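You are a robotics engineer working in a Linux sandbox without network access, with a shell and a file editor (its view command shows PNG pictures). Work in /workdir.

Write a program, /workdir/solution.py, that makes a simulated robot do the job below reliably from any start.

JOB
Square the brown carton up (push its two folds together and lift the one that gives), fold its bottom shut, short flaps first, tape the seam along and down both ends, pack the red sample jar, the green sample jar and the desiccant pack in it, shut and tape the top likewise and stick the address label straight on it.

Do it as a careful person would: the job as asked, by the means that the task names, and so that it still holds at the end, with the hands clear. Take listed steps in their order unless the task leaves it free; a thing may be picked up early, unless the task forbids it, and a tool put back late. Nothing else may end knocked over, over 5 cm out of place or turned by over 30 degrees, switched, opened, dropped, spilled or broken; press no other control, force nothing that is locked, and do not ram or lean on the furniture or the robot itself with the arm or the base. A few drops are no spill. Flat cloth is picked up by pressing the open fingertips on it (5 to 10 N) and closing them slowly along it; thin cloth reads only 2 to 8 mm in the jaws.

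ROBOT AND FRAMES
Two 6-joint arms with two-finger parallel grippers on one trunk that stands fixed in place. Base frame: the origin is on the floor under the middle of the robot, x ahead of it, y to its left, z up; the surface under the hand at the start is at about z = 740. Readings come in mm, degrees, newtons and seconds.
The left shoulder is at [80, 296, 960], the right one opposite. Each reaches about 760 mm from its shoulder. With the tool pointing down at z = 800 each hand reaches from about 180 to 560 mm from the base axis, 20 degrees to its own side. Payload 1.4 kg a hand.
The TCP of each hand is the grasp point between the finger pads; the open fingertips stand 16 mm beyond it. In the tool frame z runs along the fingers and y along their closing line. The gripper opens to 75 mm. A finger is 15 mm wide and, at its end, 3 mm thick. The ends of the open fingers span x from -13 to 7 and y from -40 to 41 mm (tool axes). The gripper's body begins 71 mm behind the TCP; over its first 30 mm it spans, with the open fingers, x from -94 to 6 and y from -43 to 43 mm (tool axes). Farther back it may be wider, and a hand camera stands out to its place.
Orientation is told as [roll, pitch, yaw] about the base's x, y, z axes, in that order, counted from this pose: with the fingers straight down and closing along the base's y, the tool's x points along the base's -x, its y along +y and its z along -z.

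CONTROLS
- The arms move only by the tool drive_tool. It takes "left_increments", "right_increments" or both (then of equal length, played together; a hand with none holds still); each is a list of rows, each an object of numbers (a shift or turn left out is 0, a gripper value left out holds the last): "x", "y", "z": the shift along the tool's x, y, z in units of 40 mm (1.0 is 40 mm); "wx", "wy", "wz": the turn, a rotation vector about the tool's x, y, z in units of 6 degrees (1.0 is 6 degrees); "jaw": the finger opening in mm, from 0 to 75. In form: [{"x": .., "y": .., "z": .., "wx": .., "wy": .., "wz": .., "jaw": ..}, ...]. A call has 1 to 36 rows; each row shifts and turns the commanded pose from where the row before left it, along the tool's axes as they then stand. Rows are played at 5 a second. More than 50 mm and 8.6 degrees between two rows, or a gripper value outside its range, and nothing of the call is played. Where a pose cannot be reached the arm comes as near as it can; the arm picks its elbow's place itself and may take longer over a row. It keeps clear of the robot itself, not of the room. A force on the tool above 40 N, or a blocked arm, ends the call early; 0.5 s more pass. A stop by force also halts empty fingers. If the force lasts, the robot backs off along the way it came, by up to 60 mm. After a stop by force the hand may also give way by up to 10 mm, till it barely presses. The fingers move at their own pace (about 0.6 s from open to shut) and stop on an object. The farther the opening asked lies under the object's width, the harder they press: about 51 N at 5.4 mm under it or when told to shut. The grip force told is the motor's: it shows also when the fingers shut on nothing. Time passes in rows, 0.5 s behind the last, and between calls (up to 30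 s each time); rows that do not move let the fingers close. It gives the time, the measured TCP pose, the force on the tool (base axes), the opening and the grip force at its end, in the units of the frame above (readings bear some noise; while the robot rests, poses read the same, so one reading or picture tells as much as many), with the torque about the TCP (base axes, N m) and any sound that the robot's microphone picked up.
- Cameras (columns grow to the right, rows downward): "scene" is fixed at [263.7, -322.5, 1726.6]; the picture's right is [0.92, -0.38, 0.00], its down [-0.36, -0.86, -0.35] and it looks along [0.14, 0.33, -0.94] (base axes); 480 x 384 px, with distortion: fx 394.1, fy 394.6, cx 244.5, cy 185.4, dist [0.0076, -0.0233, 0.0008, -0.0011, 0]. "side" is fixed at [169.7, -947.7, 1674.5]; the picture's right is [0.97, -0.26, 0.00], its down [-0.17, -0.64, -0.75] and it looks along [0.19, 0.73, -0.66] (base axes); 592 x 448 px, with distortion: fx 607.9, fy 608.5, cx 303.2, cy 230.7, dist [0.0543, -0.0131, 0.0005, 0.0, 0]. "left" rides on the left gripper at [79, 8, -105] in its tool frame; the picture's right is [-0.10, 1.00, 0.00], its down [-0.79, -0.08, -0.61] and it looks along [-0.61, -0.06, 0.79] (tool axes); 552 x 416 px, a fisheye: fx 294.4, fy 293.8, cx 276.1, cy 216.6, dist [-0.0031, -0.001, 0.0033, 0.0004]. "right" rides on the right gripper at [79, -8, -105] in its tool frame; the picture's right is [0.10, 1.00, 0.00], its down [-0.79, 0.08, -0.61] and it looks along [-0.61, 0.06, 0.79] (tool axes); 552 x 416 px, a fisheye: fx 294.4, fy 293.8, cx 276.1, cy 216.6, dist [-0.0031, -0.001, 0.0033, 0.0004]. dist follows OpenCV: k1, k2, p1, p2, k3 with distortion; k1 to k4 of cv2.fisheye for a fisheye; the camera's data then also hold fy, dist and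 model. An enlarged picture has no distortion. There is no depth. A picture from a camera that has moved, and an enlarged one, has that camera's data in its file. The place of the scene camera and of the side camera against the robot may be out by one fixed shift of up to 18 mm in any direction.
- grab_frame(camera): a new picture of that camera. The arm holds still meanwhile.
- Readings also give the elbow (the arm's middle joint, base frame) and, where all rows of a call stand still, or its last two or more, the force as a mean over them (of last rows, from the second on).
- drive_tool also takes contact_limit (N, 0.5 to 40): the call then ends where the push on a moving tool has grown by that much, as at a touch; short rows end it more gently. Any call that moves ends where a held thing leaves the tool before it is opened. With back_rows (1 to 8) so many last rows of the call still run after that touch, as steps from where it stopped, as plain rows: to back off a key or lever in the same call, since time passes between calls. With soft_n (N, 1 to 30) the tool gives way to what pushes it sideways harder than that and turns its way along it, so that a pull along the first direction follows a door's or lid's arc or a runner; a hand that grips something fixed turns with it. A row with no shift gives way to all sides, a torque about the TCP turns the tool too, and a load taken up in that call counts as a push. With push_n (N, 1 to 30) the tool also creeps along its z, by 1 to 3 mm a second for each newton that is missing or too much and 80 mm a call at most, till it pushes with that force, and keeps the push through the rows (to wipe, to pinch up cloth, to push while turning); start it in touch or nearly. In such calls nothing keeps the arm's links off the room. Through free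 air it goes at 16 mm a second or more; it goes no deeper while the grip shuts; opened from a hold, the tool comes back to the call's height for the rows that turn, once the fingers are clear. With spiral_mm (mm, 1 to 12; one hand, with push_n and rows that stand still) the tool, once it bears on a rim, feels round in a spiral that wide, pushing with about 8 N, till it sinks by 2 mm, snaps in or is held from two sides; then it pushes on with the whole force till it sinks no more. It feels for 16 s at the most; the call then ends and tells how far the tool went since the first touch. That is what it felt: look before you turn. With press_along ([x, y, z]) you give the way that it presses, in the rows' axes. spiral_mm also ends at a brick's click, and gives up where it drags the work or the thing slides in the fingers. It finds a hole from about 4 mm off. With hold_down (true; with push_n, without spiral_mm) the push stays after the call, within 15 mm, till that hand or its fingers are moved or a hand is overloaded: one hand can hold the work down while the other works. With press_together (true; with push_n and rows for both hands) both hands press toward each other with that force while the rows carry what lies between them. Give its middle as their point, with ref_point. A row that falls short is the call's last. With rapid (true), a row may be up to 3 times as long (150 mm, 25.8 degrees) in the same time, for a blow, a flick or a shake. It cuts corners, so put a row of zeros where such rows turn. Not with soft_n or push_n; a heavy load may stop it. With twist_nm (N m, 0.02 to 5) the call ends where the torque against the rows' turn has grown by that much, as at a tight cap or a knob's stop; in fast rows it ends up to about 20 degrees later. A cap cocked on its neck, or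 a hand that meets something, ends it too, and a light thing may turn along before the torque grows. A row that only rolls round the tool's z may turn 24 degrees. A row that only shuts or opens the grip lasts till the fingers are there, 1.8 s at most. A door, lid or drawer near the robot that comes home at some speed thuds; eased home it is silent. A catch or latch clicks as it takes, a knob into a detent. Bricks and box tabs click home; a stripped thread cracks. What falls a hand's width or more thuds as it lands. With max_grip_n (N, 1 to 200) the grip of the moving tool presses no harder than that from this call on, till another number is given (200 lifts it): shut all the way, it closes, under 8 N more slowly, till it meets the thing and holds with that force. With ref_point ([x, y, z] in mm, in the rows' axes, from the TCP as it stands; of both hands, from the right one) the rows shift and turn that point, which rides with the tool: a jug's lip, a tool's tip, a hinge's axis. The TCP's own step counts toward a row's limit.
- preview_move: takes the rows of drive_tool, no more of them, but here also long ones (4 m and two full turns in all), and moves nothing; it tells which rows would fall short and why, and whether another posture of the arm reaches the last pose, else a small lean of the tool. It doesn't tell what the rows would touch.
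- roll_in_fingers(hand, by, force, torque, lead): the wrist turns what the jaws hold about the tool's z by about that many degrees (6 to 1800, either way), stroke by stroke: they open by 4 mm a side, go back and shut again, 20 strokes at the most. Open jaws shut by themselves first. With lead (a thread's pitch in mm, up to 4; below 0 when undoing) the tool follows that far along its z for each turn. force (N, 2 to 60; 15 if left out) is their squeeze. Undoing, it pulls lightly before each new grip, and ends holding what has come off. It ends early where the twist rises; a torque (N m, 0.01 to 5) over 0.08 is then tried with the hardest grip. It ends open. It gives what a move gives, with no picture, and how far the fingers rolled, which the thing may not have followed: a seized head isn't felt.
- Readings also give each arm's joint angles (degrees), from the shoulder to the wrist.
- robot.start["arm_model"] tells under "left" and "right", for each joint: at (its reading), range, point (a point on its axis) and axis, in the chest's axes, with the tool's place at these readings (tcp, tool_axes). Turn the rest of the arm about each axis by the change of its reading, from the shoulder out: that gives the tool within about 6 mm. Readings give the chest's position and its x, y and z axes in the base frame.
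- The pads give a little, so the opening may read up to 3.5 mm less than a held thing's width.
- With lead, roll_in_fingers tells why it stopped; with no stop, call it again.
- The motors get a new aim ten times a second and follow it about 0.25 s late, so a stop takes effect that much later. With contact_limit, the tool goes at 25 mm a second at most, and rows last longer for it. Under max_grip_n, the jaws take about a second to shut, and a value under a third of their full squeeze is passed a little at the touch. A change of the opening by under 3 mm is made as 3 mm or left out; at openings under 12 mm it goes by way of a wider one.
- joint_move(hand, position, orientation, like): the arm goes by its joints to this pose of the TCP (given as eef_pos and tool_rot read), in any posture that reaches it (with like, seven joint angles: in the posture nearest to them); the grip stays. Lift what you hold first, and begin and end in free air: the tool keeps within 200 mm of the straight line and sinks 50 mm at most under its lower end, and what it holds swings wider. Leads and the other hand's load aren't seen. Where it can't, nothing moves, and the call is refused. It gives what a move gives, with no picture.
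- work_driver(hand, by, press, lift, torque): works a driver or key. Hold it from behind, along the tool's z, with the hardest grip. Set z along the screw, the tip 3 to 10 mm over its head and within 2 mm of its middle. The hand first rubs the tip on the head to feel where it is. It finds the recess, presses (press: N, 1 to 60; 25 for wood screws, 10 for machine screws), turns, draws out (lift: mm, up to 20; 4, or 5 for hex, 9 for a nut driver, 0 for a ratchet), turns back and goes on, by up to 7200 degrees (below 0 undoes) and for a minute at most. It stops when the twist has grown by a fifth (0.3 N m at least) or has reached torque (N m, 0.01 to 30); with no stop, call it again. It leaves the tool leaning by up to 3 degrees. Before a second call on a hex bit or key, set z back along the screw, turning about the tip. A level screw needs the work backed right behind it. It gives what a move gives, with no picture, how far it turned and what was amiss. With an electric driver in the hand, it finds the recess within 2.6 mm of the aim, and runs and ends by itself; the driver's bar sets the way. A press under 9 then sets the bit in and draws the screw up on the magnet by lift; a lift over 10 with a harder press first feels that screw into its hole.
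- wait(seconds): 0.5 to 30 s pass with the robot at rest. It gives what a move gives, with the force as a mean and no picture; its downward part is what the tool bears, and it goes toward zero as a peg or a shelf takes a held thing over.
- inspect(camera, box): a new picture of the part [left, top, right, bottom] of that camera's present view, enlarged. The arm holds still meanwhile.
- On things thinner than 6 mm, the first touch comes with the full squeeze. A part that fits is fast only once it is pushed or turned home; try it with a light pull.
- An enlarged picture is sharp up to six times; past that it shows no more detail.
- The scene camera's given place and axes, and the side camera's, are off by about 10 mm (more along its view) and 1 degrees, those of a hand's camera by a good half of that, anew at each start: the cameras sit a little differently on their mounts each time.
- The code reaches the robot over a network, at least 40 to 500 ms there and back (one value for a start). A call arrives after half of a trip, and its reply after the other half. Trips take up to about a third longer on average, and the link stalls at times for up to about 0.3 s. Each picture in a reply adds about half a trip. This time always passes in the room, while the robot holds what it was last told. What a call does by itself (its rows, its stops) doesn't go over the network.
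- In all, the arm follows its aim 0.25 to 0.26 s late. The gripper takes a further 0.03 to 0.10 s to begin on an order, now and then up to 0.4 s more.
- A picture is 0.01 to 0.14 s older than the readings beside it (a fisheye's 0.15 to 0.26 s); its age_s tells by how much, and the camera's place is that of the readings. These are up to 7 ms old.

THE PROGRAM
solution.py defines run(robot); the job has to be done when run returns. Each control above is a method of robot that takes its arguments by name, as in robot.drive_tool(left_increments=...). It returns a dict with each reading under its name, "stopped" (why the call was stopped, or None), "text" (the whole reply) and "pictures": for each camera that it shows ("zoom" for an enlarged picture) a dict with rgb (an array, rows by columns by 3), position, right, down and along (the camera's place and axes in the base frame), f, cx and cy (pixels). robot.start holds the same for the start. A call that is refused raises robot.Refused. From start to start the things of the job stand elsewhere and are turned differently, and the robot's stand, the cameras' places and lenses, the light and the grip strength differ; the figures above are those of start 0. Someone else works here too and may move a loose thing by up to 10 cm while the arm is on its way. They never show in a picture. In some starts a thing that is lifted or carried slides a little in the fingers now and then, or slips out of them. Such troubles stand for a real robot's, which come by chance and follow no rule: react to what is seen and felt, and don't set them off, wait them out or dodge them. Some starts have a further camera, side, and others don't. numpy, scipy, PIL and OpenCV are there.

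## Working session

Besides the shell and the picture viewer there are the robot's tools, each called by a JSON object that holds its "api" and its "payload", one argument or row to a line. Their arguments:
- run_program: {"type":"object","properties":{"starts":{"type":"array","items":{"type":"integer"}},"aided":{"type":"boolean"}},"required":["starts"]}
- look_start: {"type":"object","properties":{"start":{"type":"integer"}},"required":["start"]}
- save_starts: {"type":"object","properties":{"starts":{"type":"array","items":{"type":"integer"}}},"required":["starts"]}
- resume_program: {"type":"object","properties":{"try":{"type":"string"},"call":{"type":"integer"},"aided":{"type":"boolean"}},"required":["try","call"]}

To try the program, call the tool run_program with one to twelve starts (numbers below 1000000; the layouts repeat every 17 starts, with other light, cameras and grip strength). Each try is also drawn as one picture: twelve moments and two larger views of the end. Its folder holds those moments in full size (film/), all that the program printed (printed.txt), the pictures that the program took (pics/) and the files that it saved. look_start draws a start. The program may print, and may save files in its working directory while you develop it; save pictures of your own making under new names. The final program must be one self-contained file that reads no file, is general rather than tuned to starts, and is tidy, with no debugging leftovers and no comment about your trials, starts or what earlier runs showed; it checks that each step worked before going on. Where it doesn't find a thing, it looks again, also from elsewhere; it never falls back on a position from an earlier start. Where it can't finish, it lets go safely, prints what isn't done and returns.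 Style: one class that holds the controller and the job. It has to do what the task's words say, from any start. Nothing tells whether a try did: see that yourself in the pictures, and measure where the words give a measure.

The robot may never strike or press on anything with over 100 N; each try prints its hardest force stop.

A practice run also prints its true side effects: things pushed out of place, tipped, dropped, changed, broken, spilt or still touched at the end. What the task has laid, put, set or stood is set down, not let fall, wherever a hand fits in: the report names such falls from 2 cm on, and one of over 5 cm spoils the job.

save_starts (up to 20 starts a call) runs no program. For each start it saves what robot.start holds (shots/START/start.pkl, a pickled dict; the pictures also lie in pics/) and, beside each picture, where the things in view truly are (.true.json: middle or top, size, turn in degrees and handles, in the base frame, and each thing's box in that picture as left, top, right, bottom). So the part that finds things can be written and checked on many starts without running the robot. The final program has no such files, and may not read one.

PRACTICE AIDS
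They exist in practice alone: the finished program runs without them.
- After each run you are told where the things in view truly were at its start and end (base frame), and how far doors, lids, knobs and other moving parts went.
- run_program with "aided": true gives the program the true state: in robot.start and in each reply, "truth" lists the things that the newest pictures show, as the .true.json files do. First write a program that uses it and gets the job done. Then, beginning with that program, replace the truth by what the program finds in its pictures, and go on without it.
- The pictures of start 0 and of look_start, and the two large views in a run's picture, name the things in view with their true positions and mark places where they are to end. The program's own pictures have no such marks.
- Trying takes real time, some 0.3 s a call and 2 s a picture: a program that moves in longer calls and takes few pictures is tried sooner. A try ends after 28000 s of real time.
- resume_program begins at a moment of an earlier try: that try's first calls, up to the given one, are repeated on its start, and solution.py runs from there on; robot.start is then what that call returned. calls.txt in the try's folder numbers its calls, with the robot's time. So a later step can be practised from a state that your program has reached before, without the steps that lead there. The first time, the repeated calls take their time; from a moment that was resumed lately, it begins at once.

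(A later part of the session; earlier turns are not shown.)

```bash
cd /workdir; cat src/c_see.py
```

```text
    # ---- cameras

    def shoot(self, name, centre=None, radius=0):
        """A new picture as log brightness and two log colour ratios; enlarged about a point if given."""
        if centre is None:
            reply = self.robot.grab_frame(camera=name)
        else:
            camera = self.view(self.given[name] | {'name': name})
            middle, size = project(camera, centre), vec(*camera['size'])
            half = np.minimum(radius * camera['f'] / norm(centre - camera['position']) * size / size[1], size / 2)
            middle = np.clip(middle, half, size - half)
            reply = self.robot.inspect(camera=name, box=np.r_[middle - half, middle + half].round().astype(int).tolist())
        picture = reply['pictures'][name if centre is None else 'zoom']
        return self.develop(picture, name, self.joints(name) if name in HANDS else None)

    @staticmethod
    def develop(picture, name, joints):
        red, green, blue = np.log(cv2.GaussianBlur(picture['rgb'].astype(np.float32), (0, 0), .7) + 4).transpose(2, 0, 1)
        light, warm, green = (red + green + blue) / 3, red - blue, green - (red + blue) / 2
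        grey = (abs(warm) < .3) & (abs(green) < .2) & (light > np.percentile(light, 40))
        light, warm, green = (image - np.median(image[grey]) for image in (light, warm, green))
        hues = {'card': ramp(warm, .25, .45) * ramp(warm, 1.05, .85) * ramp(green, -.2, -.1),
                'orange': ramp(warm, .85, 1.1) * ramp(green, -.25, -.1),
                'red': ramp(warm, .5, .8) * ramp(green, -.15, -.3),
                'green': ramp(green, .15, .3),
                'blue': ramp(warm, -.3, -.55) * ramp(light, -1.4, -1.1),
                'dark': ramp(light, -1.1, -1.4),
                'bare': ramp(abs(warm), .45, .25) * ramp(abs(green), .25, .15) * ramp(light, -.85, -.6)}
        evidence = [image - hues['bare'] * (.1 if hue in GOODS else 1) for hue, image in hues.items()]
        return picture | {'name': name, 'joints': joints, 'light': light, 'warm': warm, 'hues': hues,
                          'evidence': np.array(evidence, np.float32)}

    def view(self, picture):
        """The picture with its camera where the calibration says that it truly is."""
        name, position = picture['name'], vec(*picture['position'])
        axes = np.c_[picture['right'], picture['down'], picture['along']]
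        if name in HANDS:
            read, true = forward(name, picture['joints']), self.pose(name, picture['joints'])
            turn = true[1] @ read[1].T
            position, axes = true[0] + turn @ (position - read[0]), turn @ axes
        mount = self.mount[name]
        return picture | {'position': position + axes @ mount[:3], 'axes': axes @ turned(mount[3:])}

    @staticmethod
    def rim(boxes, spacing):
        """Points along the boards' long edges: board, place and direction in the board's frame."""
        index, places, directions = [], [], []
        for i, half in enumerate(boxes[2]):
            for axis in (0, 2):
                count = int(2 * half[axis] / spacing)
                for face, end in ((1, 1), (1, -1), (-1, 1), (-1, -1)):
                    place = np.full((count, 3), float(end))
                    place[:, axis], place[:, 1] = (np.arange(count) + .5) / count * 2 - 1, face
                    index.append(np.full(count, i))
                    places.append(place * half)
                    directions.append(np.tile(np.eye(3)[axis], (count, 1)))
        return map(np.concatenate, (index, places, directions))

    @staticmethod
    def spots(boxes, index, places):
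        return boxes[0][index] + np.einsum('nij,nj->ni', boxes[1][index], places)

    def outline(self, camera, boxes, spacing=10):
        """Points of the boards' silhouette, their pixels and their outward normals."""
        index, places, directions = self.rim(boxes, spacing)
        points = self.spots(boxes, index, places)
        directions = np.einsum('nij,nj->ni', boxes[1][index], directions)
        rays = points - camera['position']
        out = np.cross(rays / norm(rays)[:, None], directions)
        keep = (norm(out) > .25) & (rays @ camera['axes'][:, 2] > .3 * norm(rays))
        out *= (np.sign((out * (points - boxes[0][index])).sum(1)) / np.maximum(norm(out), 1e-6))[:, None]
        for beyond in (.3, 4):
            keep &= np.isinf(cast(boxes, camera['position'], rays + out * beyond)[0])
        pixels = project(camera, points)
        normals = (project(camera, points + directions) - pixels)[:, ::-1] * (1, -1)
        normals *= (np.sign((normals * (project(camera, points + out) - pixels)).sum(1)) / (norm(normals) + 1e-9))[:, None]
        return index[keep], places[keep], pixels[keep], normals[keep]

    @staticmethod
    def border(camera, pixels, normals, reach):
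        """How far along each normal card gives way to grey; nan where it does not."""
        t = np.arange(-reach - 5, reach + 5.1, .5)
        lines = pixels[:, None] + normals[:, None] * t[:, None]
        warm, light = sample(camera['warm'], lines), sample(camera['light'], lines)
        inside = warm[(warm > .35) & (warm < 1)]
        if len(inside) < 20:
            return np.full(len(pixels), np.nan)
        warm = warm / np.median(inside)
        lit = light > np.nanpercentile(light[:, -6:], 70) - .85
        k = np.arange(9, len(t) - 10)
        edge = ((warm[:, k] > .5) & (warm[:, k + 1] <= .5) & (abs(warm[:, k - 8] - 1.1) < .45) & (warm[:, k + 9] < .33)
                & lit[:, k + 6] & lit[:, k + 9])
        i, j = np.arange(len(pixels)), k[np.where(edge, abs(t[k]), np.inf).argmin(1)]
        return np.where(edge.any(1), t[j] + .5 * (warm[i, j] - .5) / (warm[i, j] - warm[i, j + 1] + 1e-9), np.nan)

    def track(self, scene, prior, sigma, reaches=(30, 16, 8, 4, 3)):
        """Fit x so that the silhouettes of scene(x), a list of (camera, boxes), lie on the pictures'
        edges.  Returns x and for each picture the share of its silhouette that agrees."""
        x, sigma = vec(*prior), vec(*sigma)

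        def misses(x):
            return [((project(camera, self.spots(boxes, index, places)) - pixels) * normals).sum(1)
                    for (camera, boxes), (index, places, pixels, normals) in zip(scene(x), matches)]

        for reach in reaches:
            matches, counts = [], []
            for camera, boxes in scene(x):
                index, places, pixels, normals = self.outline(camera, boxes)
                shift = self.border(camera, pixels, normals, reach)
                found = np.isfinite(shift)
                matches.append([a[found] for a in (index, places, pixels + normals * shift[:, None], normals)])
                counts.append(max(len(found), 1))
            miss = np.concatenate(misses(x))
            slope = np.array([np.concatenate(misses(x + .01 * e)) - miss for e in np.diag(sigma)]).T / .01
            change = np.zeros(len(x))
            for scale in np.geomspace(reach, max(reach / 5, .8), 6):
                weight = (1 + ((miss + slope @ change) / scale) ** 2) ** -2 / max(scale, 1.5) ** 2
                change = -np.linalg.solve(slope.T @ (slope * weight[:, None]) + np.eye(len(x)),
                                          slope.T @ (weight * miss) + (x - prior) / sigma)
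            x = x + change * sigma
        return x, vec(*[(abs(miss) < 2).sum() / count for miss, count in zip(misses(x), counts)])

    @staticmethod
    def overlap(camera, solids):
        """How many pixels of their own hue, less those of bare table, some convex solids cover.
        Each solid is (hue, corner points)."""
        canvas = np.zeros(camera['light'].shape, np.uint8)
        for hue, points in sorted(solids, key=lambda solid: -norm(solid[1].mean(0) - camera['position'])):
            hull = cv2.convexHull((project(camera, points) * 16).astype(np.int32))
            cv2.fillConvexPoly(canvas, hull, 1 + list(camera['hues']).index(hue), shift=4)
        return sum(cv2.sumElems(cv2.copyTo(camera['evidence'][k], (canvas == k + 1).view(np.uint8)))[0]
                   for k, hue in enumerate(camera['hues']) if hue in dict(solids))

    @staticmethod
    def overhead(camera, centre, half, height, scale):
        """The picture's hues redrawn on a level plane, with x down the rows and y along the columns."""
        x, y = (centre[k] + scale * np.arange(-int(half[k] / scale), int(half[k] / scale) + 1) for k in (0, 1))
        points = np.stack(np.broadcast_arrays(x[:, None], y[None], height), -1)
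        pixels = project(camera, points)
        light, warm = sample(camera['light'], pixels), sample(camera['warm'], pixels)
        grey = (abs(warm) < .15) & (light > -.7)
        light = light - (np.median(light[grey]) if grey.any() else 0)
        hues = {name: sample(image, pixels) for name, image in camera['hues'].items()}
        hues['white'] = ramp(light, .08, .22) * ramp(abs(warm), .4, .25)
        hues['grey'] = ramp(light, -.45, -.7) * ramp(warm, .4, .25)
        return points, {name: np.nan_to_num(image).astype(np.float32) for name, image in hues.items()}

    def match(self, cameras, centre, half, height, parts, headings, scale=1.5, without=()):
        """Best place and heading of a flat template in what all pictures show, and its score of at most 1.
        Each part is (colour, weight, x, y, half length, half width); a half width of None makes a disc."""
        colours = {part[0]: np.float32(1) for part in parts}
        for camera in cameras:
            points, hues = self.overhead(camera, centre, half, height, scale)
            rays = points.reshape(-1, 3) - camera['position']
            hidden = sum(np.isfinite(cast(boxes, camera['position'], rays)[0]).reshape(points.shape[:2]) for boxes in without)
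            colours = {name: np.minimum(image, hues[name] * (hidden == 0)) for name, image in colours.items()}
        size = int(max(np.hypot(abs(p[2]) + p[4], abs(p[3]) + (p[5] or p[4])) for p in parts) / scale) + 1
        u, v = np.mgrid[-size:size + 1, -size:size + 1] * scale

        def score(heading):
            c, s = cs(heading)
            kernels = {part[0]: 0 for part in parts}
            for colour, weight, x, y, length, width in parts:
                a, b = c * u + s * v - x, c * v - s * u - y
                depth = length - np.hypot(a, b) if width is None else np.minimum(length - abs(a), width - abs(b))
                kernels[colour] += weight * ramp(depth, -scale / 2, scale / 2).astype(np.float32)
            total = sum(cv2.filter2D(colours[name], -1, kernel, borderType=cv2.BORDER_CONSTANT)
                        for name, kernel in kernels.items())
            total = cv2.GaussianBlur(total, (0, 0), 1.5) / sum(np.maximum(k, 0).sum() for k in kernels.values())
            return total.max(), heading, points[np.unravel_index(total.argmax(), total.shape)][:2]

        best = max(map(score, headings), key=lambda result: result[0])
        if len(headings) > 1:
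            step = headings[1] - headings[0]
            best = max(map(score, best[1] + step * np.linspace(-.8, .8, 9)), key=lambda result: result[0])
        return vec(*best[2], best[1]), best[0]

    # ---- finding things

    def boards(self, state):
        """The carton at (x, y, heading, shear, four flap angles).  Lying, it rests on its front wall with
        its top toward the heading, and the flaps are the bottom's; standing, the seam runs along the
        heading, and the flaps are the upper ones."""
        x, y, heading, shear, *flaps = (*state, 2, 0, 0, 0, 0) if len(state) == 3 else state
        if self.stance == LYING:
            centre, axes = vec(x, y, TABLE + CARD + 80 * cs(shear)[1]), rz(heading) @ np.c_[EY, EZ, EX]
            return panels(centre, axes, shear, (flaps, [0] * 4))
        if self.stance == ON_END:
            return panels(vec(x, y, TABLE + 118.4), rz(heading) @ ry(90), shear, ([0] * 4, [90] * 4))
        under = [90 * (self.stance == UPRIGHT)] * 4
        return panels(vec(x, y, TABLE + HINGE[self.stance] - 50.5), rz(heading), shear, (under, flaps))

    def cover(self, cameras, state):
        solids = [('card', points) for points in corners(self.boards(state))]
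        return sum(self.overlap(camera, solids) for camera in cameras)

    def hunt(self, cameras, state):
        """The state with the place that fits best, should the carton have been shifted."""
        def score(place):
            stray = norm((place - state[:3]) * (1, 1, 2))
            return self.cover(cameras, np.r_[place, state[3:]]) * (1 - .02 * stray / (stray + 50))

        fits = [climb(score, state[:3] + (0, 0, turn), (40, 40, 16), 4) for turn in (0, 50, -50)]
        return np.r_[max(fits, key=lambda fit: fit[1])[0], state[3:]]

    def shut(self):
        return (self.carton[4:] == 90).all()

    def expect(self, place=None, shear=None, flaps=None):
        """Change what is believed of the carton."""
        for part, value in ((slice(0, 3), place), (3, shear), (slice(4, 8), flaps)):
            if value is not None:
                self.carton[part] = value
        self.things['carton'] = self.boards(self.carton)

    def contrast(self, cameras, state, k):
        """How well the free edge of one flap lies on edges in the pictures."""
        boards = self.boards(state)
        centre, axes, half = (part[3 * k + 2 - (self.stance == LYING)] for part in boards)
        points = centre + (np.c_[np.linspace(-.92, .92, 24), np.zeros(24), np.ones(24)] * half) @ axes.T
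        total = 0
        for camera in cameras:
            rays = points - camera['position']
            out = np.cross(rays, axes[:, 0])
            out *= (np.sign(out @ axes[:, 2]) / norm(out))[:, None]
            pixels = project(camera, points + out * vec(-5, -3, 0, 3, 5)[:, None, None])
            light, warm = sample(camera['light'], pixels), sample(camera['warm'], pixels)
            step = sum(abs(image[:2].mean(0) - image[3:].mean(0)) for image in (light, warm / 2))
            flutes = abs(np.gradient(light[2])) - abs(np.gradient(light[0])) / 2 - abs(np.gradient(light[4])) / 2
            value = (np.minimum(step, .3) + np.clip(2 * flutes, 0, .3)) * ramp(warm[:3].max(0), .2, .4)
            seen = (cast(boards, camera['position'], rays)[0] > 1 - 7 / norm(rays)) & np.isfinite(value)
            total += np.where(seen, value, .1).mean()
        return total

    def fit_flaps(self, cameras, state, angles):
        """The state with each flap at the angle that fits the pictures best."""
        for k in (0, 2, 1, 3):
            trials = np.tile(state, (len(angles), 1))
            trials[:, 4 + k] = angles
            state = max(trials, key=lambda x: self.contrast(cameras, x, k) - abs(x - state).sum() / 600)
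        return state

    def measure(self, cameras):
        """Fit the carton's stance, place, shear and flaps to some pictures."""
        guesses = []
        for self.stance, state in filter(None, (self.rival, (self.stance, self.carton))):
            state = self.hunt(cameras[:1], state)
            guesses.append((self.cover(cameras, state), self.stance, state))
        _, self.stance, self.carton = max(guesses, key=lambda guess: guess[0])
        self.rival = next((guess[1:] for guess in guesses if guess[2] is not self.carton), None)
        flaps = self.carton[4:]
        body = climb(lambda x: self.cover(cameras, np.r_[x, flaps]), self.carton[:4], (12, 12, 6, 24), 4)[0]

        def scene(x):
            boards = self.boards(x[:8])
            return [(camera | {'axes': camera['axes'] @ turned([*slip, 0])}, boards)
                    for camera, slip in zip(cameras, x[8:].reshape(3, 2))]

        x, sigma = np.r_[body, flaps], [8, 8, 4, 5] + [.01 if self.shut() else 3] * 4 + [.03, .03] + [.15] * 4
        for reaches in ((10, 6, 3), (5, 3)):
            x = self.track(scene, np.r_[x[:8], np.zeros(6)], sigma, reaches)[0]
            if self.stance != LYING and not self.shut():
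                x[:8] = self.fit_flaps([camera for camera, boards in scene(x)], x[:8], np.arange(-20, 121, 2.5))
        x, shares = self.track(scene, x, sigma, (3,))
        require(shares.max() > .4 and shares.mean() > .3, 'the carton is not seen as expected')
        self.expect(x[:3], x[3], flaps if self.shut() else x[4:8])
        self.rival = None

    def locate(self):
        """Look at the carton with the scene camera and both hands, and at what has been moved round it."""
        self.park()
        pictures = [self.shoot('scene', spot(self.carton, (0, 0, 80)), 310), *map(self.shoot, HANDS)]
        self.cameras = [self.view(picture) for picture in pictures]
        for name in ('gun', *GOODS):
            seen = self.find(name, self.cameras[0], self.place[name]) if name in self.things else None
            if seen is not None and norm((seen - self.place[name])[:2]) > 28:
                self.note(name, seen)
        self.measure(self.cameras)

    def glance(self, *hands):
        """Make sure, from the waiting hands, that the carton has not been moved."""
        cameras = [self.view(self.shoot(hand)) for hand in hands]
        found = self.hunt(cameras, self.carton)
        if norm((found - self.carton)[:3] * (1, 1, 2)) > 19 and self.cover(cameras, found) > 1.04 * self.cover(cameras, self.carton):
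            self.expect(found[:3])
            raise RuntimeError('the carton has been moved')

    def search_flat(self, camera):
        """Rough place of the flat carton."""
        parts = [('card', 2, 0, 0, 130, 195), ('card', -1, 0, 0, 150, 215)]
        place, score = self.match([camera], (480, -150), (380, 480), TABLE + 8, parts, range(-90, 90, 5), 4)
        require(score > .5, 'the flat carton is not in view')
        return self.track(lambda x: [(camera, self.boards(x))], place, (20, 20, 5), (12, 6, 3))[0]

    @staticmethod
    def wrong_way_round(cameras, place):
        """The dark slots between the flat carton's upper flaps belong to the left of its middle."""
        lines = np.array([[[(x, side + y, 8) for y in (-10, 0, 10)] for side in (35, -35)] for x in (-120, -100, -80, 80, 100, 120)])
        return np.nansum([sample(camera['light'], project(camera, spot(place, lines))) @ (1, -2, 1) @ (1, -1) for camera in cameras]) < 0

    def vantage_points(self, hand, place, count):
        """Widely differing postures from which a hand's camera sees the flat carton."""
        centre, found = vec(*place[:2], TABLE), []
        other = self.body(OTHER[hand])
        corners = centre + np.array([(x, y, 0) for x in (-130, 130) for y in (-195, 195)]) @ rz(place[2]).T
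        for _ in range(20000):
            heading, pitch, roll, away, nod = self.random.uniform((0, 0, 0, 330, 5), (360, 55, 360, 470, 18))
            lens = aim(heading, pitch, roll)
            eye = centre - lens[:, 2] * away
            lens = lens @ ry(-nod)
            seen = (corners - eye) @ lens
            if (abs(np.degrees(np.arctan2(seen[:, :2], seen[:, 2:]))) > (38, 48)).any():
                continue
            waypoint = way(eye, lens @ ry(37.7), at=LENS)
            q, margin = self.solve(hand, waypoint)
            if margin > 8:
                body = self.body(hand, q=q, opening=0)
                if min(*self.gaps(body, self.things.values()), self.apart(body, other)) > 40:
                    found.append((q, waypoint))
            if len(found) == 150:
                break
        chosen = found[:1]
        while len(chosen) < count:
            chosen.append(max(found, key=lambda a: min(norm(a[0] - b[0]) for b in chosen)))
        return [waypoint for q, waypoint in sorted(chosen, key=lambda a: a[0][5])]

    def adjust(self, pictures, place):
        """Fit joint offsets, camera mounts and the flat carton's place to the pictures."""
        def scene(x):
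            self.offset = {LEFT: x[3:9], RIGHT: x[9:15]}
            self.mount = {LEFT: x[15:21], RIGHT: x[21:27], 'scene': x[27:33]}
            self.base = {hand: (SHOULDER[hand] + x[33:36] * SIDE[hand] + x[36] * EZ, turned([*x[37:], 0]))
                         for hand in HANDS}
            boxes = self.boards(x[:3])
            return [(self.view(picture), boxes) for picture in pictures]

        sigma = [30, 30, 3] + [1, 1, 1, 3, 3, 3] * 2 + [4, 4, 5, .5, .5, .5] * 2 + [14, 14, 18, 1, 1, 1, 4, 2, 2, 6, .5, 1]
        x, shares = self.track(scene, np.r_[place, np.zeros(36)], sigma, (60, 45, 30, 16, 8, 4, 3, 3))
        scene(x)
        self.resync_targets()
        return x[:3], shares

    def note_placard(self, flat):
        """The placard leans back somewhere behind the flat carton."""
        foot = vec(max(655, flat[0] + 190), -105, TABLE)
        self.things['placard'] = (foot + ry(25) @ (100, 0, 170))[None], ry(25)[None], vec((100, 300, 200))

    @staticmethod
    def find_edge(cameras):
        """How far ahead of the robot the table begins."""
        points = np.stack(np.broadcast_arrays(np.arange(150, 460, 4)[:, None], np.arange(-500, 300, 10), TABLE), -1)
        light, bare = np.array([[sample(image, project(camera, points)) for image in (camera['light'], camera['hues']['bare'])]
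                                for camera in cameras]).swapaxes(0, 1)
        steps = np.minimum(abs(light[:, 2:-1] - light[:, :-3]), .15) * bare[:, 3:]
        return points[1 + np.nanmean(steps, (0, 2)).argmax(), 0, 0]

    def calibrate(self):
        """Find the readings' and the cameras' errors with the flat carton as the target."""
        for hand in (RIGHT, LEFT):
            self.park(hand)
            self.anchor(hand)
        for _ in range(3):
            place = self.search_flat(self.view(self.shoot('scene')))
            self.note_placard(place)
            pictures = []
            for hand in HANDS:
                for waypoint in self.vantage_points(hand, place, 7):
                    self.transit(hand, waypoint, jaw=0, step=45)
                    pictures.append(self.shoot(hand))
                self.park(hand)
                pictures.append(self.shoot(hand))
            pictures.append(self.shoot('scene', vec(*place[:2], TABLE), 290))
            place, shares = self.adjust(pictures, place)
            if self.wrong_way_round(map(self.view, pictures), place):
                place, shares = self.adjust(pictures, vec(*place[:2], wrap(place[2] + 180)))
            if np.sort(shares)[2] > .4 and shares[-1] > .5:
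                self.carton = np.r_[place, 2, np.zeros(4)]
                self.near_edge = self.find_edge(map(self.view, pictures))
                return
        raise RuntimeError('the cameras could not be calibrated')

    def find(self, name, camera, near=None):
        """Place (x, y, heading) of a jar, the desiccant pack, the label or the tape gun, or None."""
        jar = TABLE + 30, [(name, 1.5, 0, 0, 25, None), (name, -.5, 0, 0, 40, None)], [0], .45
        height, parts, headings, least = {
            'red': jar, 'green': jar,
            'pack': (TABLE + 22, [('white', 2, 0, 0, 45, 24), ('white', -1, 0, 0, 57, 36)], range(0, 180, 6), .45),
            'label': (TABLE + 75, [('white', 2, 0, 0, 57, 38), ('white', -1, 0, 0, 69, 50),
                                   ('grey', .5, 26, 0, 60, 59), ('grey', -.5, 0, 0, 57, 38)], range(-60, 60, 4), .45),
            'gun': (TABLE + 50, [('blue', 3, 2, 0, 62, 11), ('blue', 1, 129.5, 26.5, 33, None),
                                 ('orange', .5, 129.5, 26.5, 54, None), ('orange', -.5, 129.5, 26.5, 33, None)],
                    range(-60, 100, 4), .5)}[name]
        centre, half = ((480, -530), (330, 260)) if name == 'gun' else ((500, 130), (320, 330))
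        if near is not None:
            centre, half = near[:2], (300, 300) if name == 'gun' else (170, 170)
        without = [self.things[key] for key in ('feeder', 'placard') if name == 'pack' and key in self.things]
        place, score = self.match([camera], centre, half, height, parts, headings, without=without)
        if score < least:
            return None
        if name in SOLIDS:
            steps = (8, 8, 4 * (name == 'gun'))
            place = climb(lambda x: self.overlap(camera, [(hue, spot(x, p)) for hue, p in SOLIDS[name]]), place, steps)[0]
        return place

    @staticmethod
    def bounds(name, place):
        parts = {'label': [(26, 0, 59, 60, 37), (-45, 0, 14, 38, 38)], 'pack': [(0, 0, 45, 24, 12)],
                 'gun': [(94, -15, 155, 31, 30), (129.5, 26.5, 38, 54, 30), (129.5, 26.5, 54, 38, 30)]}
        return joined(box(spot(place, (x, y, half[2])), place[2], half)
                      for x, y, *half in parts.get(name, [(0, 0, 24, 24, 20)]))

    def note(self, name, place):
        """Remember where a thing is, also as an obstacle."""
        self.place[name] = place
        self.things['feeder' if name == 'label' else name] = self.bounds(name, place)

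    def look_from_above(self, hand, point, height=290):
        """A picture from a hand's camera above a point on the table."""
        outward = np.degrees(np.arctan2(*(point - SHOULDER[hand])[1::-1]))
        options = [way(vec(*point[:2], TABLE + height) - rz(outward) @ (back, 0, 0), aim(outward, pitch), at=LENS)
                   for pitch, back in ((-15, 30), (-8, 70), (0, 110), (10, 160), (20, 220), (25, 280), (30, 340))]
        self.transit(hand, self.choose(options, lambda option: {hand: [option]}, without=(), opening=75), jaw=75)
        return self.view(self.shoot(hand))

    def survey(self):
        """Find the label, the goods and the gun, from the scene camera and else from the hands."""
        missing = ['label', 'red', 'green', 'pack', 'gun']
        looks = [(None, None), (RIGHT, (480, -520)), (LEFT, (470, 170)), (LEFT, (400, 270)), (LEFT, (520, 60)),
                 (RIGHT, (400, -560)), (RIGHT, (550, -460))]
        for hand, point in looks:
            wanted = [name for name in missing if (name == 'gun') == (hand == RIGHT)]
            if wanted:
                camera = self.look_from_above(hand, vec(*point, TABLE), 350) if hand else self.view(self.shoot('scene', vec(490, 140, TABLE), 330))
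                for name in wanted:
                    place = self.find(name, camera) if name != 'pack' or 'label' not in missing else None
                    if place is not None:
                        self.note(name, place)
                        missing.remove(name)
        if missing:
            raise RuntimeError('not found: ' + ', '.join(missing))
        self.surveyed()

    def surveyed(self):
        del self.things['anything']
        self.expect()
        self.choose_stations()
```

```bash
cd /workdir; cat src/d_erect.py src/h_job.py src/z_tail.py; cat dev/hz.py
```

```text
    # ---- erecting the carton

    @staticmethod
    def folds(wall, angle, force, lift=0, out=0, floor=(4, 0)):
        """Both hands on the flat carton's folds, the right one swung up about the lower wall's edge."""
        c, s = cs(angle)
        lean = ry(-25) @ rx(-35) if angle < 40 else ry(-30) @ rx(-52)
        point = (-20, -115 - (163 - min(angle, 5)) * c - 7 * s - out, floor[1] + lift + 138 * s)
        return {LEFT: local(wall, (-20, 118 + out, floor[0] + lift * (out > 0)), lean @ DOWN,
                            (0, -force, -(3 + force / 6) * (force > 0))),
                RIGHT: local(wall, point, ry(-lift / 4 * (out > 0)) @ rx(max(angle - 10, 0) / 3) @ DOWN, (0, force, 0))}

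    def squaring(self, wall, angle, force=0, weight=0, out=0, lift=0):
        """The left hand as a stop, and the right one's open fingers astride the tube's upper edge:
        one pushes the wall up, and the other comes down on the roof only to put a weight on it."""
        c, s = cs(angle)
        point = (-20, -115 - max(136 * c, 160 * c - 12) - CARD * s - out, 160 * s - (36 if weight else 21) + lift)
        return {LEFT: self.folds(wall, 0, force, lift, out / 2)[LEFT],
                RIGHT: local(wall, point, ry(-lift / 4) @ rx(36 if weight else 25) @ DOWN, (0, force, -weight), OUTER, (-.061 * weight, 0, 0))}

    @staticmethod
    def locking(wall, angle, force=0, off=4):
        """The left hand on the lying tube's left flap."""
        c, s = cs(angle)
        return local(wall, (-47 - 68 * c - off * s, 115 - 68 * s + off * c, 42),
                     aim(angle * 2 / 3 - 80 - min(wall[2], 0), 60, 65 + angle * 2 / 9), (force * s, -force * c, 0))

    def standing(self, tube):
        """The place at which a lying tube is stood on end."""
        return self.stations[90] + (-15, 0, max(0, -tube[2] / 2))

    def raising(self, tube, heading, share, up=18, back=0):
        """The left hand on the lying tube's upper flap, some share of the way to standing it on end."""
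        (c, s), tilt = cs(tube[3]), ry(90 * share)
        point = tilt @ (-112, 96 - 80 * c, 80 * s + CARD / 2) + EZ * (vec(84, 131) @ cs(90 * share) + up)
        place = tube[:3] + (self.standing(tube) - (0, 0, 90) - tube[:3]) * share
        return local(place, point, tilt @ aim(heading, min(87, 74 + 50 * share - back / 8 * (share == 0)), 90), at=(0, 0, back))

    def plan_opening(self, flat):
        wall = moved(flat, 0, 80)
        start, hold = self.folds(wall, 0, 0, out=18), self.squaring(wall, 89, 3, 23)
        return both(start, self.folds(wall, 0, 25, 18), self.folds(wall, 100, 4), self.folds(wall, 35, 0, 20, 25),
                    self.squaring(wall, 36, out=34),
                    *(hold | {LEFT: self.locking(wall, *stage)} for stage in ((0, 0, 25), (30, 4), (105, 5.5))))

    @staticmethod
    def ground(start, end, half=(127, 193)):
        """Points on the ground that the carton covers between two places."""
        grid = np.array(list(product(*(np.linspace(-size, size, 2 + size // 10) for size in half), [15])))
        return np.concatenate([spot(place, grid) for place in np.linspace(start, end, 6)])

    def leeway(self, start, end, names=('feeder', 'placard')):
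        return distance(self.ground(start, end), joined(self.things[name] for name in names)).min() - 4

    def choose_stations(self):
        """The places at which the standing carton is worked: with its seam across, for taping, and half turned over."""
        for heading, depth, first, reach, gap in ((90, 105, -160, (60, 230), 55), (TAPING, 112, -130, (0, 0), 160)):
            places = [vec(max(455, self.near_edge + depth), first - y, heading) for y in range(0, 71, 10)]
            self.stations[heading] = max(places, key=lambda place: min(gap, distance(
                vec(*place[:2] + reach, TABLE)[None], self.things['feeder'])[0]))
        self.stations[ROLLING] = vec(540, self.stations[TAPING][1] - 20, ROLLING)

    def footprint(self):
        """The carton's place; while it lies, the one that it has when pressed flat."""
        return moved(self.carton, 0, 80 * (cs(self.carton[3])[0] - 1) * (self.stance == LYING))

    def misplaced(self):
        """Whether the half open tube lies where the hands cannot square it."""
        return abs(self.carton[2]) > 20 or self.room(self.plan_opening(self.footprint()), ('carton', 'gun', *GOODS), 0) < -1

    def choose_flat(self):
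        """The place at which the flat carton is opened."""
        now = self.footprint()
        places = [vec(*place) for place in product((445, 460, 430), range(-290, -100, 15), (0, -10, 10))]
        places.sort(key=lambda place: norm((place - now) * (.3, .3, 1)) + norm((place - (445, -200, 0)) * (1, .5, 3)))

        def room(place, without=('gun', *GOODS)):
            return min(self.room(self.plan_opening(place), ('carton', *without), 0), self.leeway(place, place))

        if (abs(now - (445, -200, 0)) < (35, 105, 14)).all() and room(now) > 4:
            return now
        best = next((place for without in ((), GOODS, ('gun', *GOODS)) for place in places if room(place, without) > 7),
                    max(places[:40], key=room))
        return now if norm((best - now) * (1, 1, 2)) < 10 and room(now) > -1 else best

    def make_room(self, paths=(), ways=()):
        """Put aside the gun and the goods that lie where the carton or the hands have to go, or behind the carton.
        The ways are the places through which the flat carton will pass.  Returns points in that zone."""
        zone = np.concatenate([
            *(self.ground(place, place + (0, 0, 150), (120, 85)) for place in self.stations.values()),
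            self.ground(*[self.stations[TAPING] + (155, 0, -TAPING)] * 2, (70, 110)), *map(self.ground, ways, ways[1:]),
            *(self.body(hand, waypoint, opening=20)[0] for hand in paths for waypoint in paths[hand])])
        zone = zone[zone[:, 2] < TABLE + 80]
        for name in ('gun', *GOODS):
            if name in self.things and distance(zone, self.things[name]).min() < 8:
                self.look_for(name)
                if name == 'gun':
                    self.ready_gun(zone, [])
                elif not self.inside(self.place[name]):
                    self.put_aside(name, zone)
                self.park()
        return zone

    def plan_slide(self, goal):
        """Places through which the flat carton gets to a goal, past the fixed things and if it can be past all."""
        now = self.footprint()
        vias = product((goal[0], now[0]), (goal[1], now[1], -250, -290), (goal[2], now[2], (goal[2] + now[2]) / 2))
        places = [now, goal, *(via for via in map(np.array, vias) if min(norm(via - now), norm(via - goal)) > 20)]
        costs = cdist(places, places) + 80
        for names in (('feeder', 'placard'), ['gun'], *([name] for name in GOODS)):
            least = min(8, self.leeway(now, now, names) - 1, self.leeway(goal, goal, names) - 1)
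            for i, j in combinations(range(len(places)), 2):
                short = max(0, least - self.leeway(places[i], places[j], names))
                costs[[i, j], [j, i]] += (200 + 100 * short * (len(names) > 1)) * (short > 0)
        before, order = dijkstra(costs, indices=1, return_predecessors=True)[1], [0]
        while order[-1] != 1:
            order.append(before[order[-1]])
        return [places[k] for k in order]

    def drag(self, goal):
        """Slide the carton some way toward a place: flat, under two fingertips; standing, between them."""
        now, flat = self.footprint(), self.stance == LYING
        clear = 40 + 160 * cs(self.carton[3])[1] * flat
        end = now + (goal - now) / max(1, abs(goal[2] - now[2]) / 45)
        middle = (now[2] + end[2]) / 2
        square = 0 if flat else middle if self.stance == ON_END else wrap(middle + 5, 90) - 5

        def tip(hand, posture, share, gap=0, force=0, pull=0):
            side = rz(square - middle) @ EY * SIDE[hand]
            point, out = (105 * side + 9 * EZ, EZ) if flat else (side * (118.4, 83.4, 0) + (HINGE[self.stance] - 22) * EZ, side)
            first, second = (now + (end - now) * f for f in (share, share + .01))
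            here, there = spot(first, point + gap * out), spot(second, point + gap * out)
            return way(here, aim(*posture), pull * (there - here) / (norm(there - here) + .05) - force * rz(first[2]) @ out)

        postures = {hand: self.choose(
            [(heading, pitch) for pitch in (10, 25, 40, 55) for heading in (0, -25, -50, 25)] if flat else
            [(square - SIDE[hand] * turn, pitch) for pitches in ((55, 65, 78), (42, 30))
             for turn in (90, 70, 110, 55, 125, 45, 35) for pitch in pitches],
            lambda posture: {hand: [tip(hand, posture, f, gap, 6) for f in (0, 1) for gap in (0, clear)]}, opening=0) for hand in HANDS}

        def tips(*arguments):
            return {hand: tip(hand, postures[hand], *arguments) for hand in HANDS}

        self.approach(tips(0, clear), 0)
        self.move(both(tips(0, 1), tips(0, 0, 6), *(tips(f, 0, 6, .6 + 3 * flat) for f in np.linspace(0, 1, 6))), step=10, hold=2)
        self.expect(end, 2 if flat else None)
        self.move(both(tips(1), tips(1, clear)))

    def open_tube(self):
        """Push the two folds together and lift the right one."""
        wall = moved(self.carton, 0, 80)
        self.approach(self.folds(wall, 0, 0, 40, 18), 0)
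        self.move(self.folds(wall, 0, 0, out=18, floor=(-3, -6)), step=4, hold=1)
        floor = [self.point(hand)[2] - TABLE for hand in HANDS]

        def push(angle, force, lift=0, out=0):
            return self.folds(wall, angle, force, lift, out, floor)

        def span():
            return norm(self.point(LEFT) - self.point(RIGHT))

        self.move(both(push(0, 1, 4), push(0, 6, 5)), step=2.5)
        self.move(push(0, 12, 5), step=5, hold=1)
        flat = span()
        require(380 < flat < 410, 'the folds are not between the fingers')
        self.move(both(push(0, 14, 20), push(0, self.strength, 20)), step=5, hold=2)
        self.move(both(push(10, self.strength - 3, 4), push(15, 15, 2), push(30, 9)), step=10, hold=1)
        if span() > flat - 5:
            self.strength = min(self.strength + 2, 29)
            return self.move(both(push(0, 8, 4), push(0, 0, 4), push(0, 0, 40, 18)), step=10)
        self.rival = self.stance, self.carton.copy()
        self.expect(moved(wall, 0, -60), 42)
        self.move(both(push(50, 6), push(70, 5), push(85, 4), push(100, 4)), step=10, hold=1)
        self.move(both(push(80, 0), push(60, 0), push(40, 0, 0, 10), push(35, 0, 20, 25), push(35, 0, 70, 35)), step=12)

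    def lock_tube(self):
        """Press the tube square and fold in a short bottom flap, which keeps it so."""
        shear, aimed = self.carton[3], 90
        span = (235, 232, 228)[self.tries[LYING, 'lock_tube'] % 3]
        wall = moved(self.carton, 0, 80 * cs(shear)[0])
        self.approach(self.squaring(wall, shear, out=38, lift=50), {LEFT: 0, RIGHT: 75})
        self.move(self.squaring(wall, shear, out=32), hold=1)
        self.move(both(self.squaring(wall, shear, out=15), self.squaring(wall, shear, 3)), step=4)
        self.move(both(*(self.squaring(wall, angle, 3.2 / cs(angle)[1]) for angle in np.linspace(shear, aimed, 8))), step=8)
        for _ in range(4):
            self.move(self.squaring(wall, aimed, 3, 3), step=6, turn=3, hold=1)
            fold, edge = ((self.point(hand, at) - spot(wall, (0, 0, 0))) @ rz(wall[2])
                          for hand, at in ((LEFT, TIP), (RIGHT, OUTER)))
            short = (fold[1] - edge[1] - span) / 2.4
            if not 1 < abs(short) < 10:
                break
            aimed += np.clip(short, -5, 5)
        require(abs(short) < 2.5, 'the tube does not get square')
        self.move(self.squaring(wall, aimed, 3, 23), step=6, turn=3, hold=1)
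        wall, aimed = moved(wall, 0, fold[1] - 121), aimed - (fold[1] - 121) / 2.4
        self.rival = self.stance, self.carton.copy()
        self.expect(wall, 90)
        self.move({LEFT: [self.folds(wall, 0, 0, lift, out)[LEFT] for lift, out in ((12, 15), (70, 40))]})
        self.transit(LEFT, self.locking(wall, 0, off=25))
        self.move({LEFT: [self.locking(wall, angle, min(5, 2 + angle / 5)) for angle in range(0, 106, 5)]}, step=8, hold=2)
        self.expect(moved(wall, 0, -10), 85, (0, 55 if self.miss(LEFT) < 25 else 20, 0, 0))
        self.move({LEFT: [self.locking(wall, 80), self.locking(wall, 45), self.locking(wall, 0, off=25)]}, step=20)
        self.move({RIGHT: [self.squaring(wall, aimed, weight=.1)[RIGHT], self.squaring(wall, 84)[RIGHT],
                           self.squaring(wall, 80, out=25, lift=60)[RIGHT]]}, step=12)

    def open_flat(self):
        """Open the flat carton, or first slide it to where that can be done."""
        flat = self.choose_flat()
        if norm(flat - self.footprint()) > 0:
            places = self.plan_slide(flat)
            self.make_room(self.plan_opening(flat), places)
            self.drag(places[1])
        else:
            self.make_room(self.plan_opening(flat), [flat, flat])
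            self.open_tube()

    def stand_up(self):
        """Take the tube by its upper flap and stand it on end, bottom up."""
        tube = self.carton.copy()

        def path(heading):
            at = partial(self.raising, tube, heading)
            return [self.raising(tube, heading + 8, 0, -10, 60), at(0, 3), *map(at, np.linspace(.05, 1, 11)), at(1, -3), at(1, 0, 60)]

        path = path(self.choose((-65, -72, -68, -58, -80), lambda heading: {LEFT: path(heading)}))
        self.approach({LEFT: path[0]}, 50)
        self.move({LEFT: path[1]})
        self.pinch_card(LEFT)
        self.rival, self.stance = (LYING, tube), INVERTED
        self.expect(self.standing(tube), 180 - tube[3], tube[[6, 5, 4, 7]])
        self.move({LEFT: path[2:-2]}, turn=5)
        self.move({LEFT: path[-2]}, step=6)
        self.grip(LEFT, 45)
        self.move({LEFT: path[-1]})

    # ---- the job

    def next_step(self):
        """The step that the state of the job calls for, or None when all is done."""
        if self.carton is None:
            return self.calibrate
        if 'anything' in self.things:
            return self.survey
        if self.fallen:
            return self.level_pack
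        shear, long, short = self.carton[3], self.carton[[4, 6]], self.carton[[5, 7]]
        if self.stance == LYING:
            if abs(shear - 90) < 8 and short[0] > 35:
                return self.stand_up
            return self.open_flat if shear < 10 or shear < 62 and self.misplaced() else self.lock_tube
        if self.taped and self.stance != UPRIGHT:
            return self.roll_quarter
        if self.stance == UPRIGHT and len(self.packed) < len(GOODS):
            return self.pack
        if self.stance not in self.taped:
            if self.stroked and self.shut():
                return self.inspect_tape
            if long.min() < 22:
                return self.fold_near if long.max() > 22 else self.fold_far if short.min() > 62 else self.fold_short
            return self.tape if long.min() > 42 and self.tries[self.stance, 'press_long'] else self.press_long
        if self.labelled != 'stuck':
            return self.press_label if self.labelled else self.stick_label
        return self.return_gun if self.gun_astray() else None

    def withdraw(self, hand):
        """Draw a hand back the way that leaves it the most room, and then up."""
        position, axes = self.target[hand][:2]
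        ways = [-axes[:, 2], EZ, EZ - axes[:, 2], EZ / 2 - EX, EZ / 2 + EY * SIDE[hand]]
        paths = [[(position + direction / norm(direction) * length + up * EZ, axes, np.zeros(6))
                  for length, up in ((35, 0), (70, 0), (70, rise))] for rise in (90, 30) for direction in ways]
        path = self.best(paths, lambda path: {hand: path}, good=4, least=-30, without=())
        if path and min(self.solve(hand, waypoint)[1] for waypoint in path) > 1:
            self.move({hand: path}, step=10)

    def recover(self, keep=('label',)):
        """Stop pushing, let go of the carton, put back what is held and take the hands aside."""
        count = 3 + int(max(self.rows_between(hand, self.command[hand], self.joints(hand), 10, 3) for hand in HANDS))
        self.play({hand: list(np.linspace(self.command[hand], self.joints(hand), count)[1:]) for hand in HANDS})
        self.resync_targets()
        holder, name, put_back = self.held or (None, None, None)
        if name in ('gun', *GOODS) and self.width(holder) < 12:
            at = self.point(holder, np.zeros(3))
            self.note(name, self.place[name] if name == 'gun' else vec(*at[:2], self.place[name][2]))
            self.release(holder, 60)
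            self.fallen = self.fallen or name == 'pack'
        for hand in (RIGHT, LEFT):
            if norm(self.command[hand] - PARKED[hand]) > 8:
                if hand != holder and self.jaw[hand] == 0 and self.width(hand) > 1.5:
                    self.grip(hand, 40)
                with suppress(RuntimeError):
                    self.withdraw(hand)
        if self.held and name not in keep:
            self.park(OTHER[holder])
            put_back()
        self.park()
        for hand in HANDS:
            self.anchor(hand)

    def work(self):
        """Take step after step, and after each look at what it has made of the carton."""
        troubles, troubled = 0, False
        while troubles < 15:
            try:
                if troubled:
                    self.recover()
                if self.carton is not None and 'anything' not in self.things:
                    self.locate()
                step, self.slack, troubled = self.next_step(), 17 if troubled else 27, False
                if step is None:
                    return print('The carton is packed, taped and labelled.')
                self.tries[self.stance, step.__name__] += 1
                if self.tries[self.stance, step.__name__] > 14:
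                    break
                step()
            except (RuntimeError, self.robot.Refused) as trouble:
                print('Trouble:', trouble)
                troubles, troubled = troubles + 1, True
        self.give_up()

    def give_up(self):
        """Let go where things stand, and tell what is not done."""
        for _ in range(3):
            with suppress(RuntimeError, self.robot.Refused):
                self.recover(keep=())
                break
        done = {'squaring the carton up': self.stance != LYING, 'taping the bottom': INVERTED in self.taped,
                'packing the goods': len(self.packed) == len(GOODS), 'taping the top': UPRIGHT in self.taped,
                'sticking the label on': self.labelled == 'stuck', 'putting the tape gun back': not self.gun_astray()}
        print('Not done:', ', '.join(part for part in done if not done[part]))

def run(robot):
    with warnings.catch_warnings():
        warnings.simplefilter('ignore')
        Packer(robot).work()
"practice harness around packer.Packer: logs, saved states, truth"
import pickle, builtins, copy, sys, traceback, time, os, warnings
import numpy as np
from packer import *
warnings.simplefilter('ignore'); np.set_printoptions(precision=1,suppress=True,linewidth=220)
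def log(*a):
    with open('log.txt','a') as f: builtins.print(*a,file=f)
class Halt(BaseException): pass
def shot(run,n):
    n,p,t=pickle.load(open(f'/workdir/runs/{run}/shot_{n}.pkl','rb')); p['rgb']=cv2.imdecode(p.pop('png'),1); return Packer.develop(p,p['name'],p['joints'])
class Link:
    def __init__(s,robot): s.r=robot; s.start=robot.start; s.Refused=robot.Refused; s.n=0; s.truth={}; s.seen=[]; s.absorb(robot.start); s.t=0
    def absorb(s,r):
        if r.get('truth'): s.seen=[t['name'] for t in r['truth']]; s.truth.update({t['name'].replace('brown carton ','').replace('brown ',''):t|{'n':s.n} for t in r['truth']})
    def __getattr__(s,k):
        def f(**a):
            r=getattr(s.r,k)(**a); s.n+=1; s.absorb(r); s.t=r.get('time_s',s.t); x=r.get('text','')
            if 'out of reach' in x: log(f'#{s.n} SHORT',' | '.join(l for l in x.split('\n') if 'out of reach' in l)[:400])
            if r.get('stopped'): log(f'#{s.n} STOP',r['stopped'][:150])
            for w in('sound','heard','microphone'):
                if w in x.lower(): log(f'#{s.n} SOUND',[l for l in x.split('\n') if w in l.lower()][0][:120]); break
            return r
        return f
class Dev(Packer):
    def __init__(g,robot): super().__init__(Link(robot)); g.shots=[]; g.slack=27
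    def mark(g,name,quiet=False):
        d={k:v for k,v in g.__dict__.items() if k not in('robot','shots','clouds','loud','cameras','until','most')}; d['held']=d['held'] and (*d['held'][:2],None); d['reading']={k:v for k,v in g.reading.items() if k!='pictures'}
        pickle.dump((d,g.robot.n,g.robot.truth),open(f'at_{name}.pkl','wb')); quiet or log(f'== {name} call {g.robot.n} t={g.robot.t}')
    def resume(g,run,name):
        d,g.robot.n,g.robot.truth=pickle.load(open(f'/workdir/runs/{run}/at_{name}.pkl','rb')); g.__dict__.update(d); old=g.__dict__.pop('shut',None)
        if old is not None:
            g.taped={INVERTED}|({UPRIGHT} if name=='tape2' else set()); g.tries[UPRIGHT,'press_long']=1; g.gun_home=vec(347,-570,10)
            if name=='tape2': g.expect(flaps=[90]*4)
        if type(g.robot.r).__name__=='Fake': g.robot.r.adopt(g)
    def parked(g,n):
        g.command=dict(PARKED); g.resync_targets(); g.robot.n=n; g.reading=g.robot.start
    def shoot(g,*a,**k):
        p=super().shoot(*a,**k); pickle.dump((g.robot.n,{k:v for k,v in p.items() if k not in('light','warm','hues','evidence','rgb')}|{'png':cv2.imencode('.png',p['rgb'])[1]},copy.deepcopy(g.robot.truth)),open(f'shot_{g.robot.n}.pkl','wb')); return p
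    def T(g,n): return g.robot.truth.get(n)
    def mine(g,x):
        "a true place in the program's frame"
        true,pl=g.gauge; return moved(pl,*((vec(*x[:2],TABLE)-spot(true,(0,0,0)))@rz(true[2]))[:2],x[2]-true[2])
    def calibrate(g):
        super().calibrate(); t=g.T('carton')
        if t: g.gauge=moved((*t['centre'][:2],t['yaw']),80,0,90),g.carton[:3].copy(); log('gauge',g.gauge[1]-g.gauge[0])
    def angs(g,tag='',fresh=True):
        if not g.robot.truth: return
        if fresh: g.robot.grab_frame(camera='scene')
        o=[''.join(w[0] for w in n.split())+'='+str(round(t['now'])) for n,t in sorted(g.robot.truth.items()) if 'now' in t and t['n']>=g.robot.n-2*(not fresh) and n not in('back wall','left wall') and (abs(t['now'])>3.5)]
        a,b,c=g.T('left wall'),g.T('right wall'),g.T('carton'); m=''
        if a and b and hasattr(g,'gauge'): m=(vec(*a['centre'])+b['centre'])/2; m=f"{g.mine((*m[:2],c['yaw']))} z={m[2]:.0f} tilt={c['tilt']}"+'?'*(min(a['n'],b['n'],c['n'])<g.robot.n-2)
        log(f'#{g.robot.n}',tag,*o,m)
    def locate(g,*a,**k):
        try: super().locate(*a,**k)
        finally: g.angs(f'seen {g.carton.round().astype(int)} |',False); g.mark(str(g.robot.n),True)
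    def measure(g,cams):
        pickle.dump((g.stance,g.carton.copy(),g.rival),open(f'prior_{g.robot.n}.pkl','wb')); super().measure(cams)
    def peek(g,cam='side',at=None,r=220):
        if type(g.robot.r).__name__=='Fake': return
        if cam in HANDS or at is None: g.robot.grab_frame(camera=cam); return
        cam=cam if cam in g.given else 'scene'; g.mount.setdefault(cam,np.zeros(6)); Packer.shoot(g,cam,vec(*at),r)
    def st(g,h,tag=''):
        p,R=g.pose(h); t=g.target[h]; log(f"#{g.robot.n} {tag} {h[0]} tip={g.point(h)} e={p-t[0]} er={rotvec(R@t[1].T)} F={vec(*g.reading[h+'_ft_force'])} w={g.width(h)}")
    def steps(g,*names):
        try:
            for n in names:
                if callable(n): n(g); g.mark(n.__name__)
                else: getattr(g,n.split(':')[0].rstrip('2'))(*n.split(':')[1:]); g.mark(n.replace(':','_'))
        except Exception as e: log('FAILED',repr(e),[f'{f.name}:{f.lineno}' for f in traceback.extract_tb(e.__traceback__)[1:]],'\n  ',traceback.extract_tb(e.__traceback__)[-1 if type(e)!=RuntimeError else max(-2,-len(traceback.extract_tb(e.__traceback__)))].line); g.mark('failed')
    until=None; most=99; troubles=0
    def next_step(g):
        s=super().next_step(); n=s.__name__ if s else 'done'; log(f'#{g.robot.n} t={g.robot.t:.0f} -> {n}')
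        if g.until and g.until(g,n): raise Halt
        return s
    def go(g):
        import packer
        def pr(*a):
            e=sys.exc_info()[1]
            if e is None: return log(*a)
            log(f'#{g.robot.n} TROUBLE',str(e)[:140],' '.join(f'{f.name}:{f.lineno}' for f in traceback.extract_tb(e.__traceback__)[1:] if 'hz.py' not in f.filename)); g.troubles+=1; g.mark(f'trouble{g.robot.n}',True); g.snap()
            if g.troubles>g.most: raise Halt
        packer.print=pr
        try: g.work()
        except Halt: log('halted')
        except Exception as e: log('CRASH',repr(e),[f'{f.name}:{f.lineno}' for f in traceback.extract_tb(e.__traceback__)[1:]])
        g.mark('end')
    def snap(g):
        if type(g.robot.r).__name__=='Fake': return
        g.peek('side',spot(g.carton,(0,0,100)) if g.carton is not None else None,330); g.angs('snap',False)
        for h in HANDS: g.st(h)
    def see_label(g,*a):
        p=super().see_label(*a); log('   label seen',p); return p
    def inspect_tape(g):
        import packer; a=packer.sample
        def f(im,px):
            v=a(im,px)
            if v.shape[1:]==(4,): log('   tape',(v@(-1,1,1,-1)*50).round().astype(int))
            return v
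        packer.sample=f
        try: super().inspect_tape()
        finally: packer.sample=a
    loud=False
    def lock_tube(g):
        a=g.loud; g.loud=a or 2
        try: super().lock_tube()
        finally: g.loud=a
    def move(g,paths,**k):
        try: super().move(paths,**k)
        finally:
            if g.loud:
                f=sys._getframe(1); g.angs(f'{f.f_code.co_name}:{f.f_lineno}',g.loud>1) if g.loud>1 else 0
                for h in paths: g.st(h,f'{f.f_code.co_name}:{f.f_lineno}')
                if g.loud>2: g.peek('side',spot(g.carton,(0,0,HINGE.get(g.stance,60))),getattr(g,'pr',230))
    def probe(g,at=None):
        if type(g.robot.r).__name__=='Fake': return
        f=sys._getframe(1); g.peek('side',spot(g.carton,(0,0,HINGE[g.stance]+40)) if at is None else at,getattr(g,'pr',230)); t=g.T('address label'); t and t['n']>=g.robot.n and len(g.taped)==2 and log('  label',g.mine((*t['centre'][:2],t['yaw'])),t['centre'][2],t.get('tilt'),t.get('size')); g.angs(f'probe {f.f_code.co_name}:{f.f_lineno}',False)
        for h in HANDS:
            if norm(g.command[h]-PARKED[h])>1: g.st(h)
        if g.grasp is not None and len(g.load[RIGHT]):
            at=(ROLLER-g.grasp[0])@g.grasp[1]; o=spot(g.carton,(0,0,HINGE[g.stance]+CARD)); C=rz(g.carton[2]); mine=[(g.point(RIGHT,(p-g.grasp[0])@g.grasp[1])-o)@C for p in(ROLLER,vec(93.5,18.2,0),vec(0,0,0))]
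            log('   roller,centre,handle',*mine,'z axis',g.pose(RIGHT)[1]@g.grasp[1].T@EZ@C)
            t,a,b,c=g.T('blue tape gun'),g.T('left wall'),g.T('right wall'),g.T('carton')
            if t and t['n']>=g.robot.n-1:
                m=(vec(*a['centre'])+b['centre'])/2; m[2]=o[2]; C=rz(-35+wrap(c['yaw']+35,180))
                log('   TRUE centre,handle',*[(vec(*x)-m)@C for x in(t['centre'],*t.get('handles',[]))],'tilt',t['tilt'],'yaw',t['yaw'],c['yaw'])
    def sight_gun(g,lifted):
        a=g.grasp
        try: super().sight_gun(lifted)
        finally: log('   sight',lifted,g.grasp[0],rotvec(g.grasp[1]@REVERSED[1].T),'was',a[0],rotvec(a[1]@REVERSED[1].T))
```

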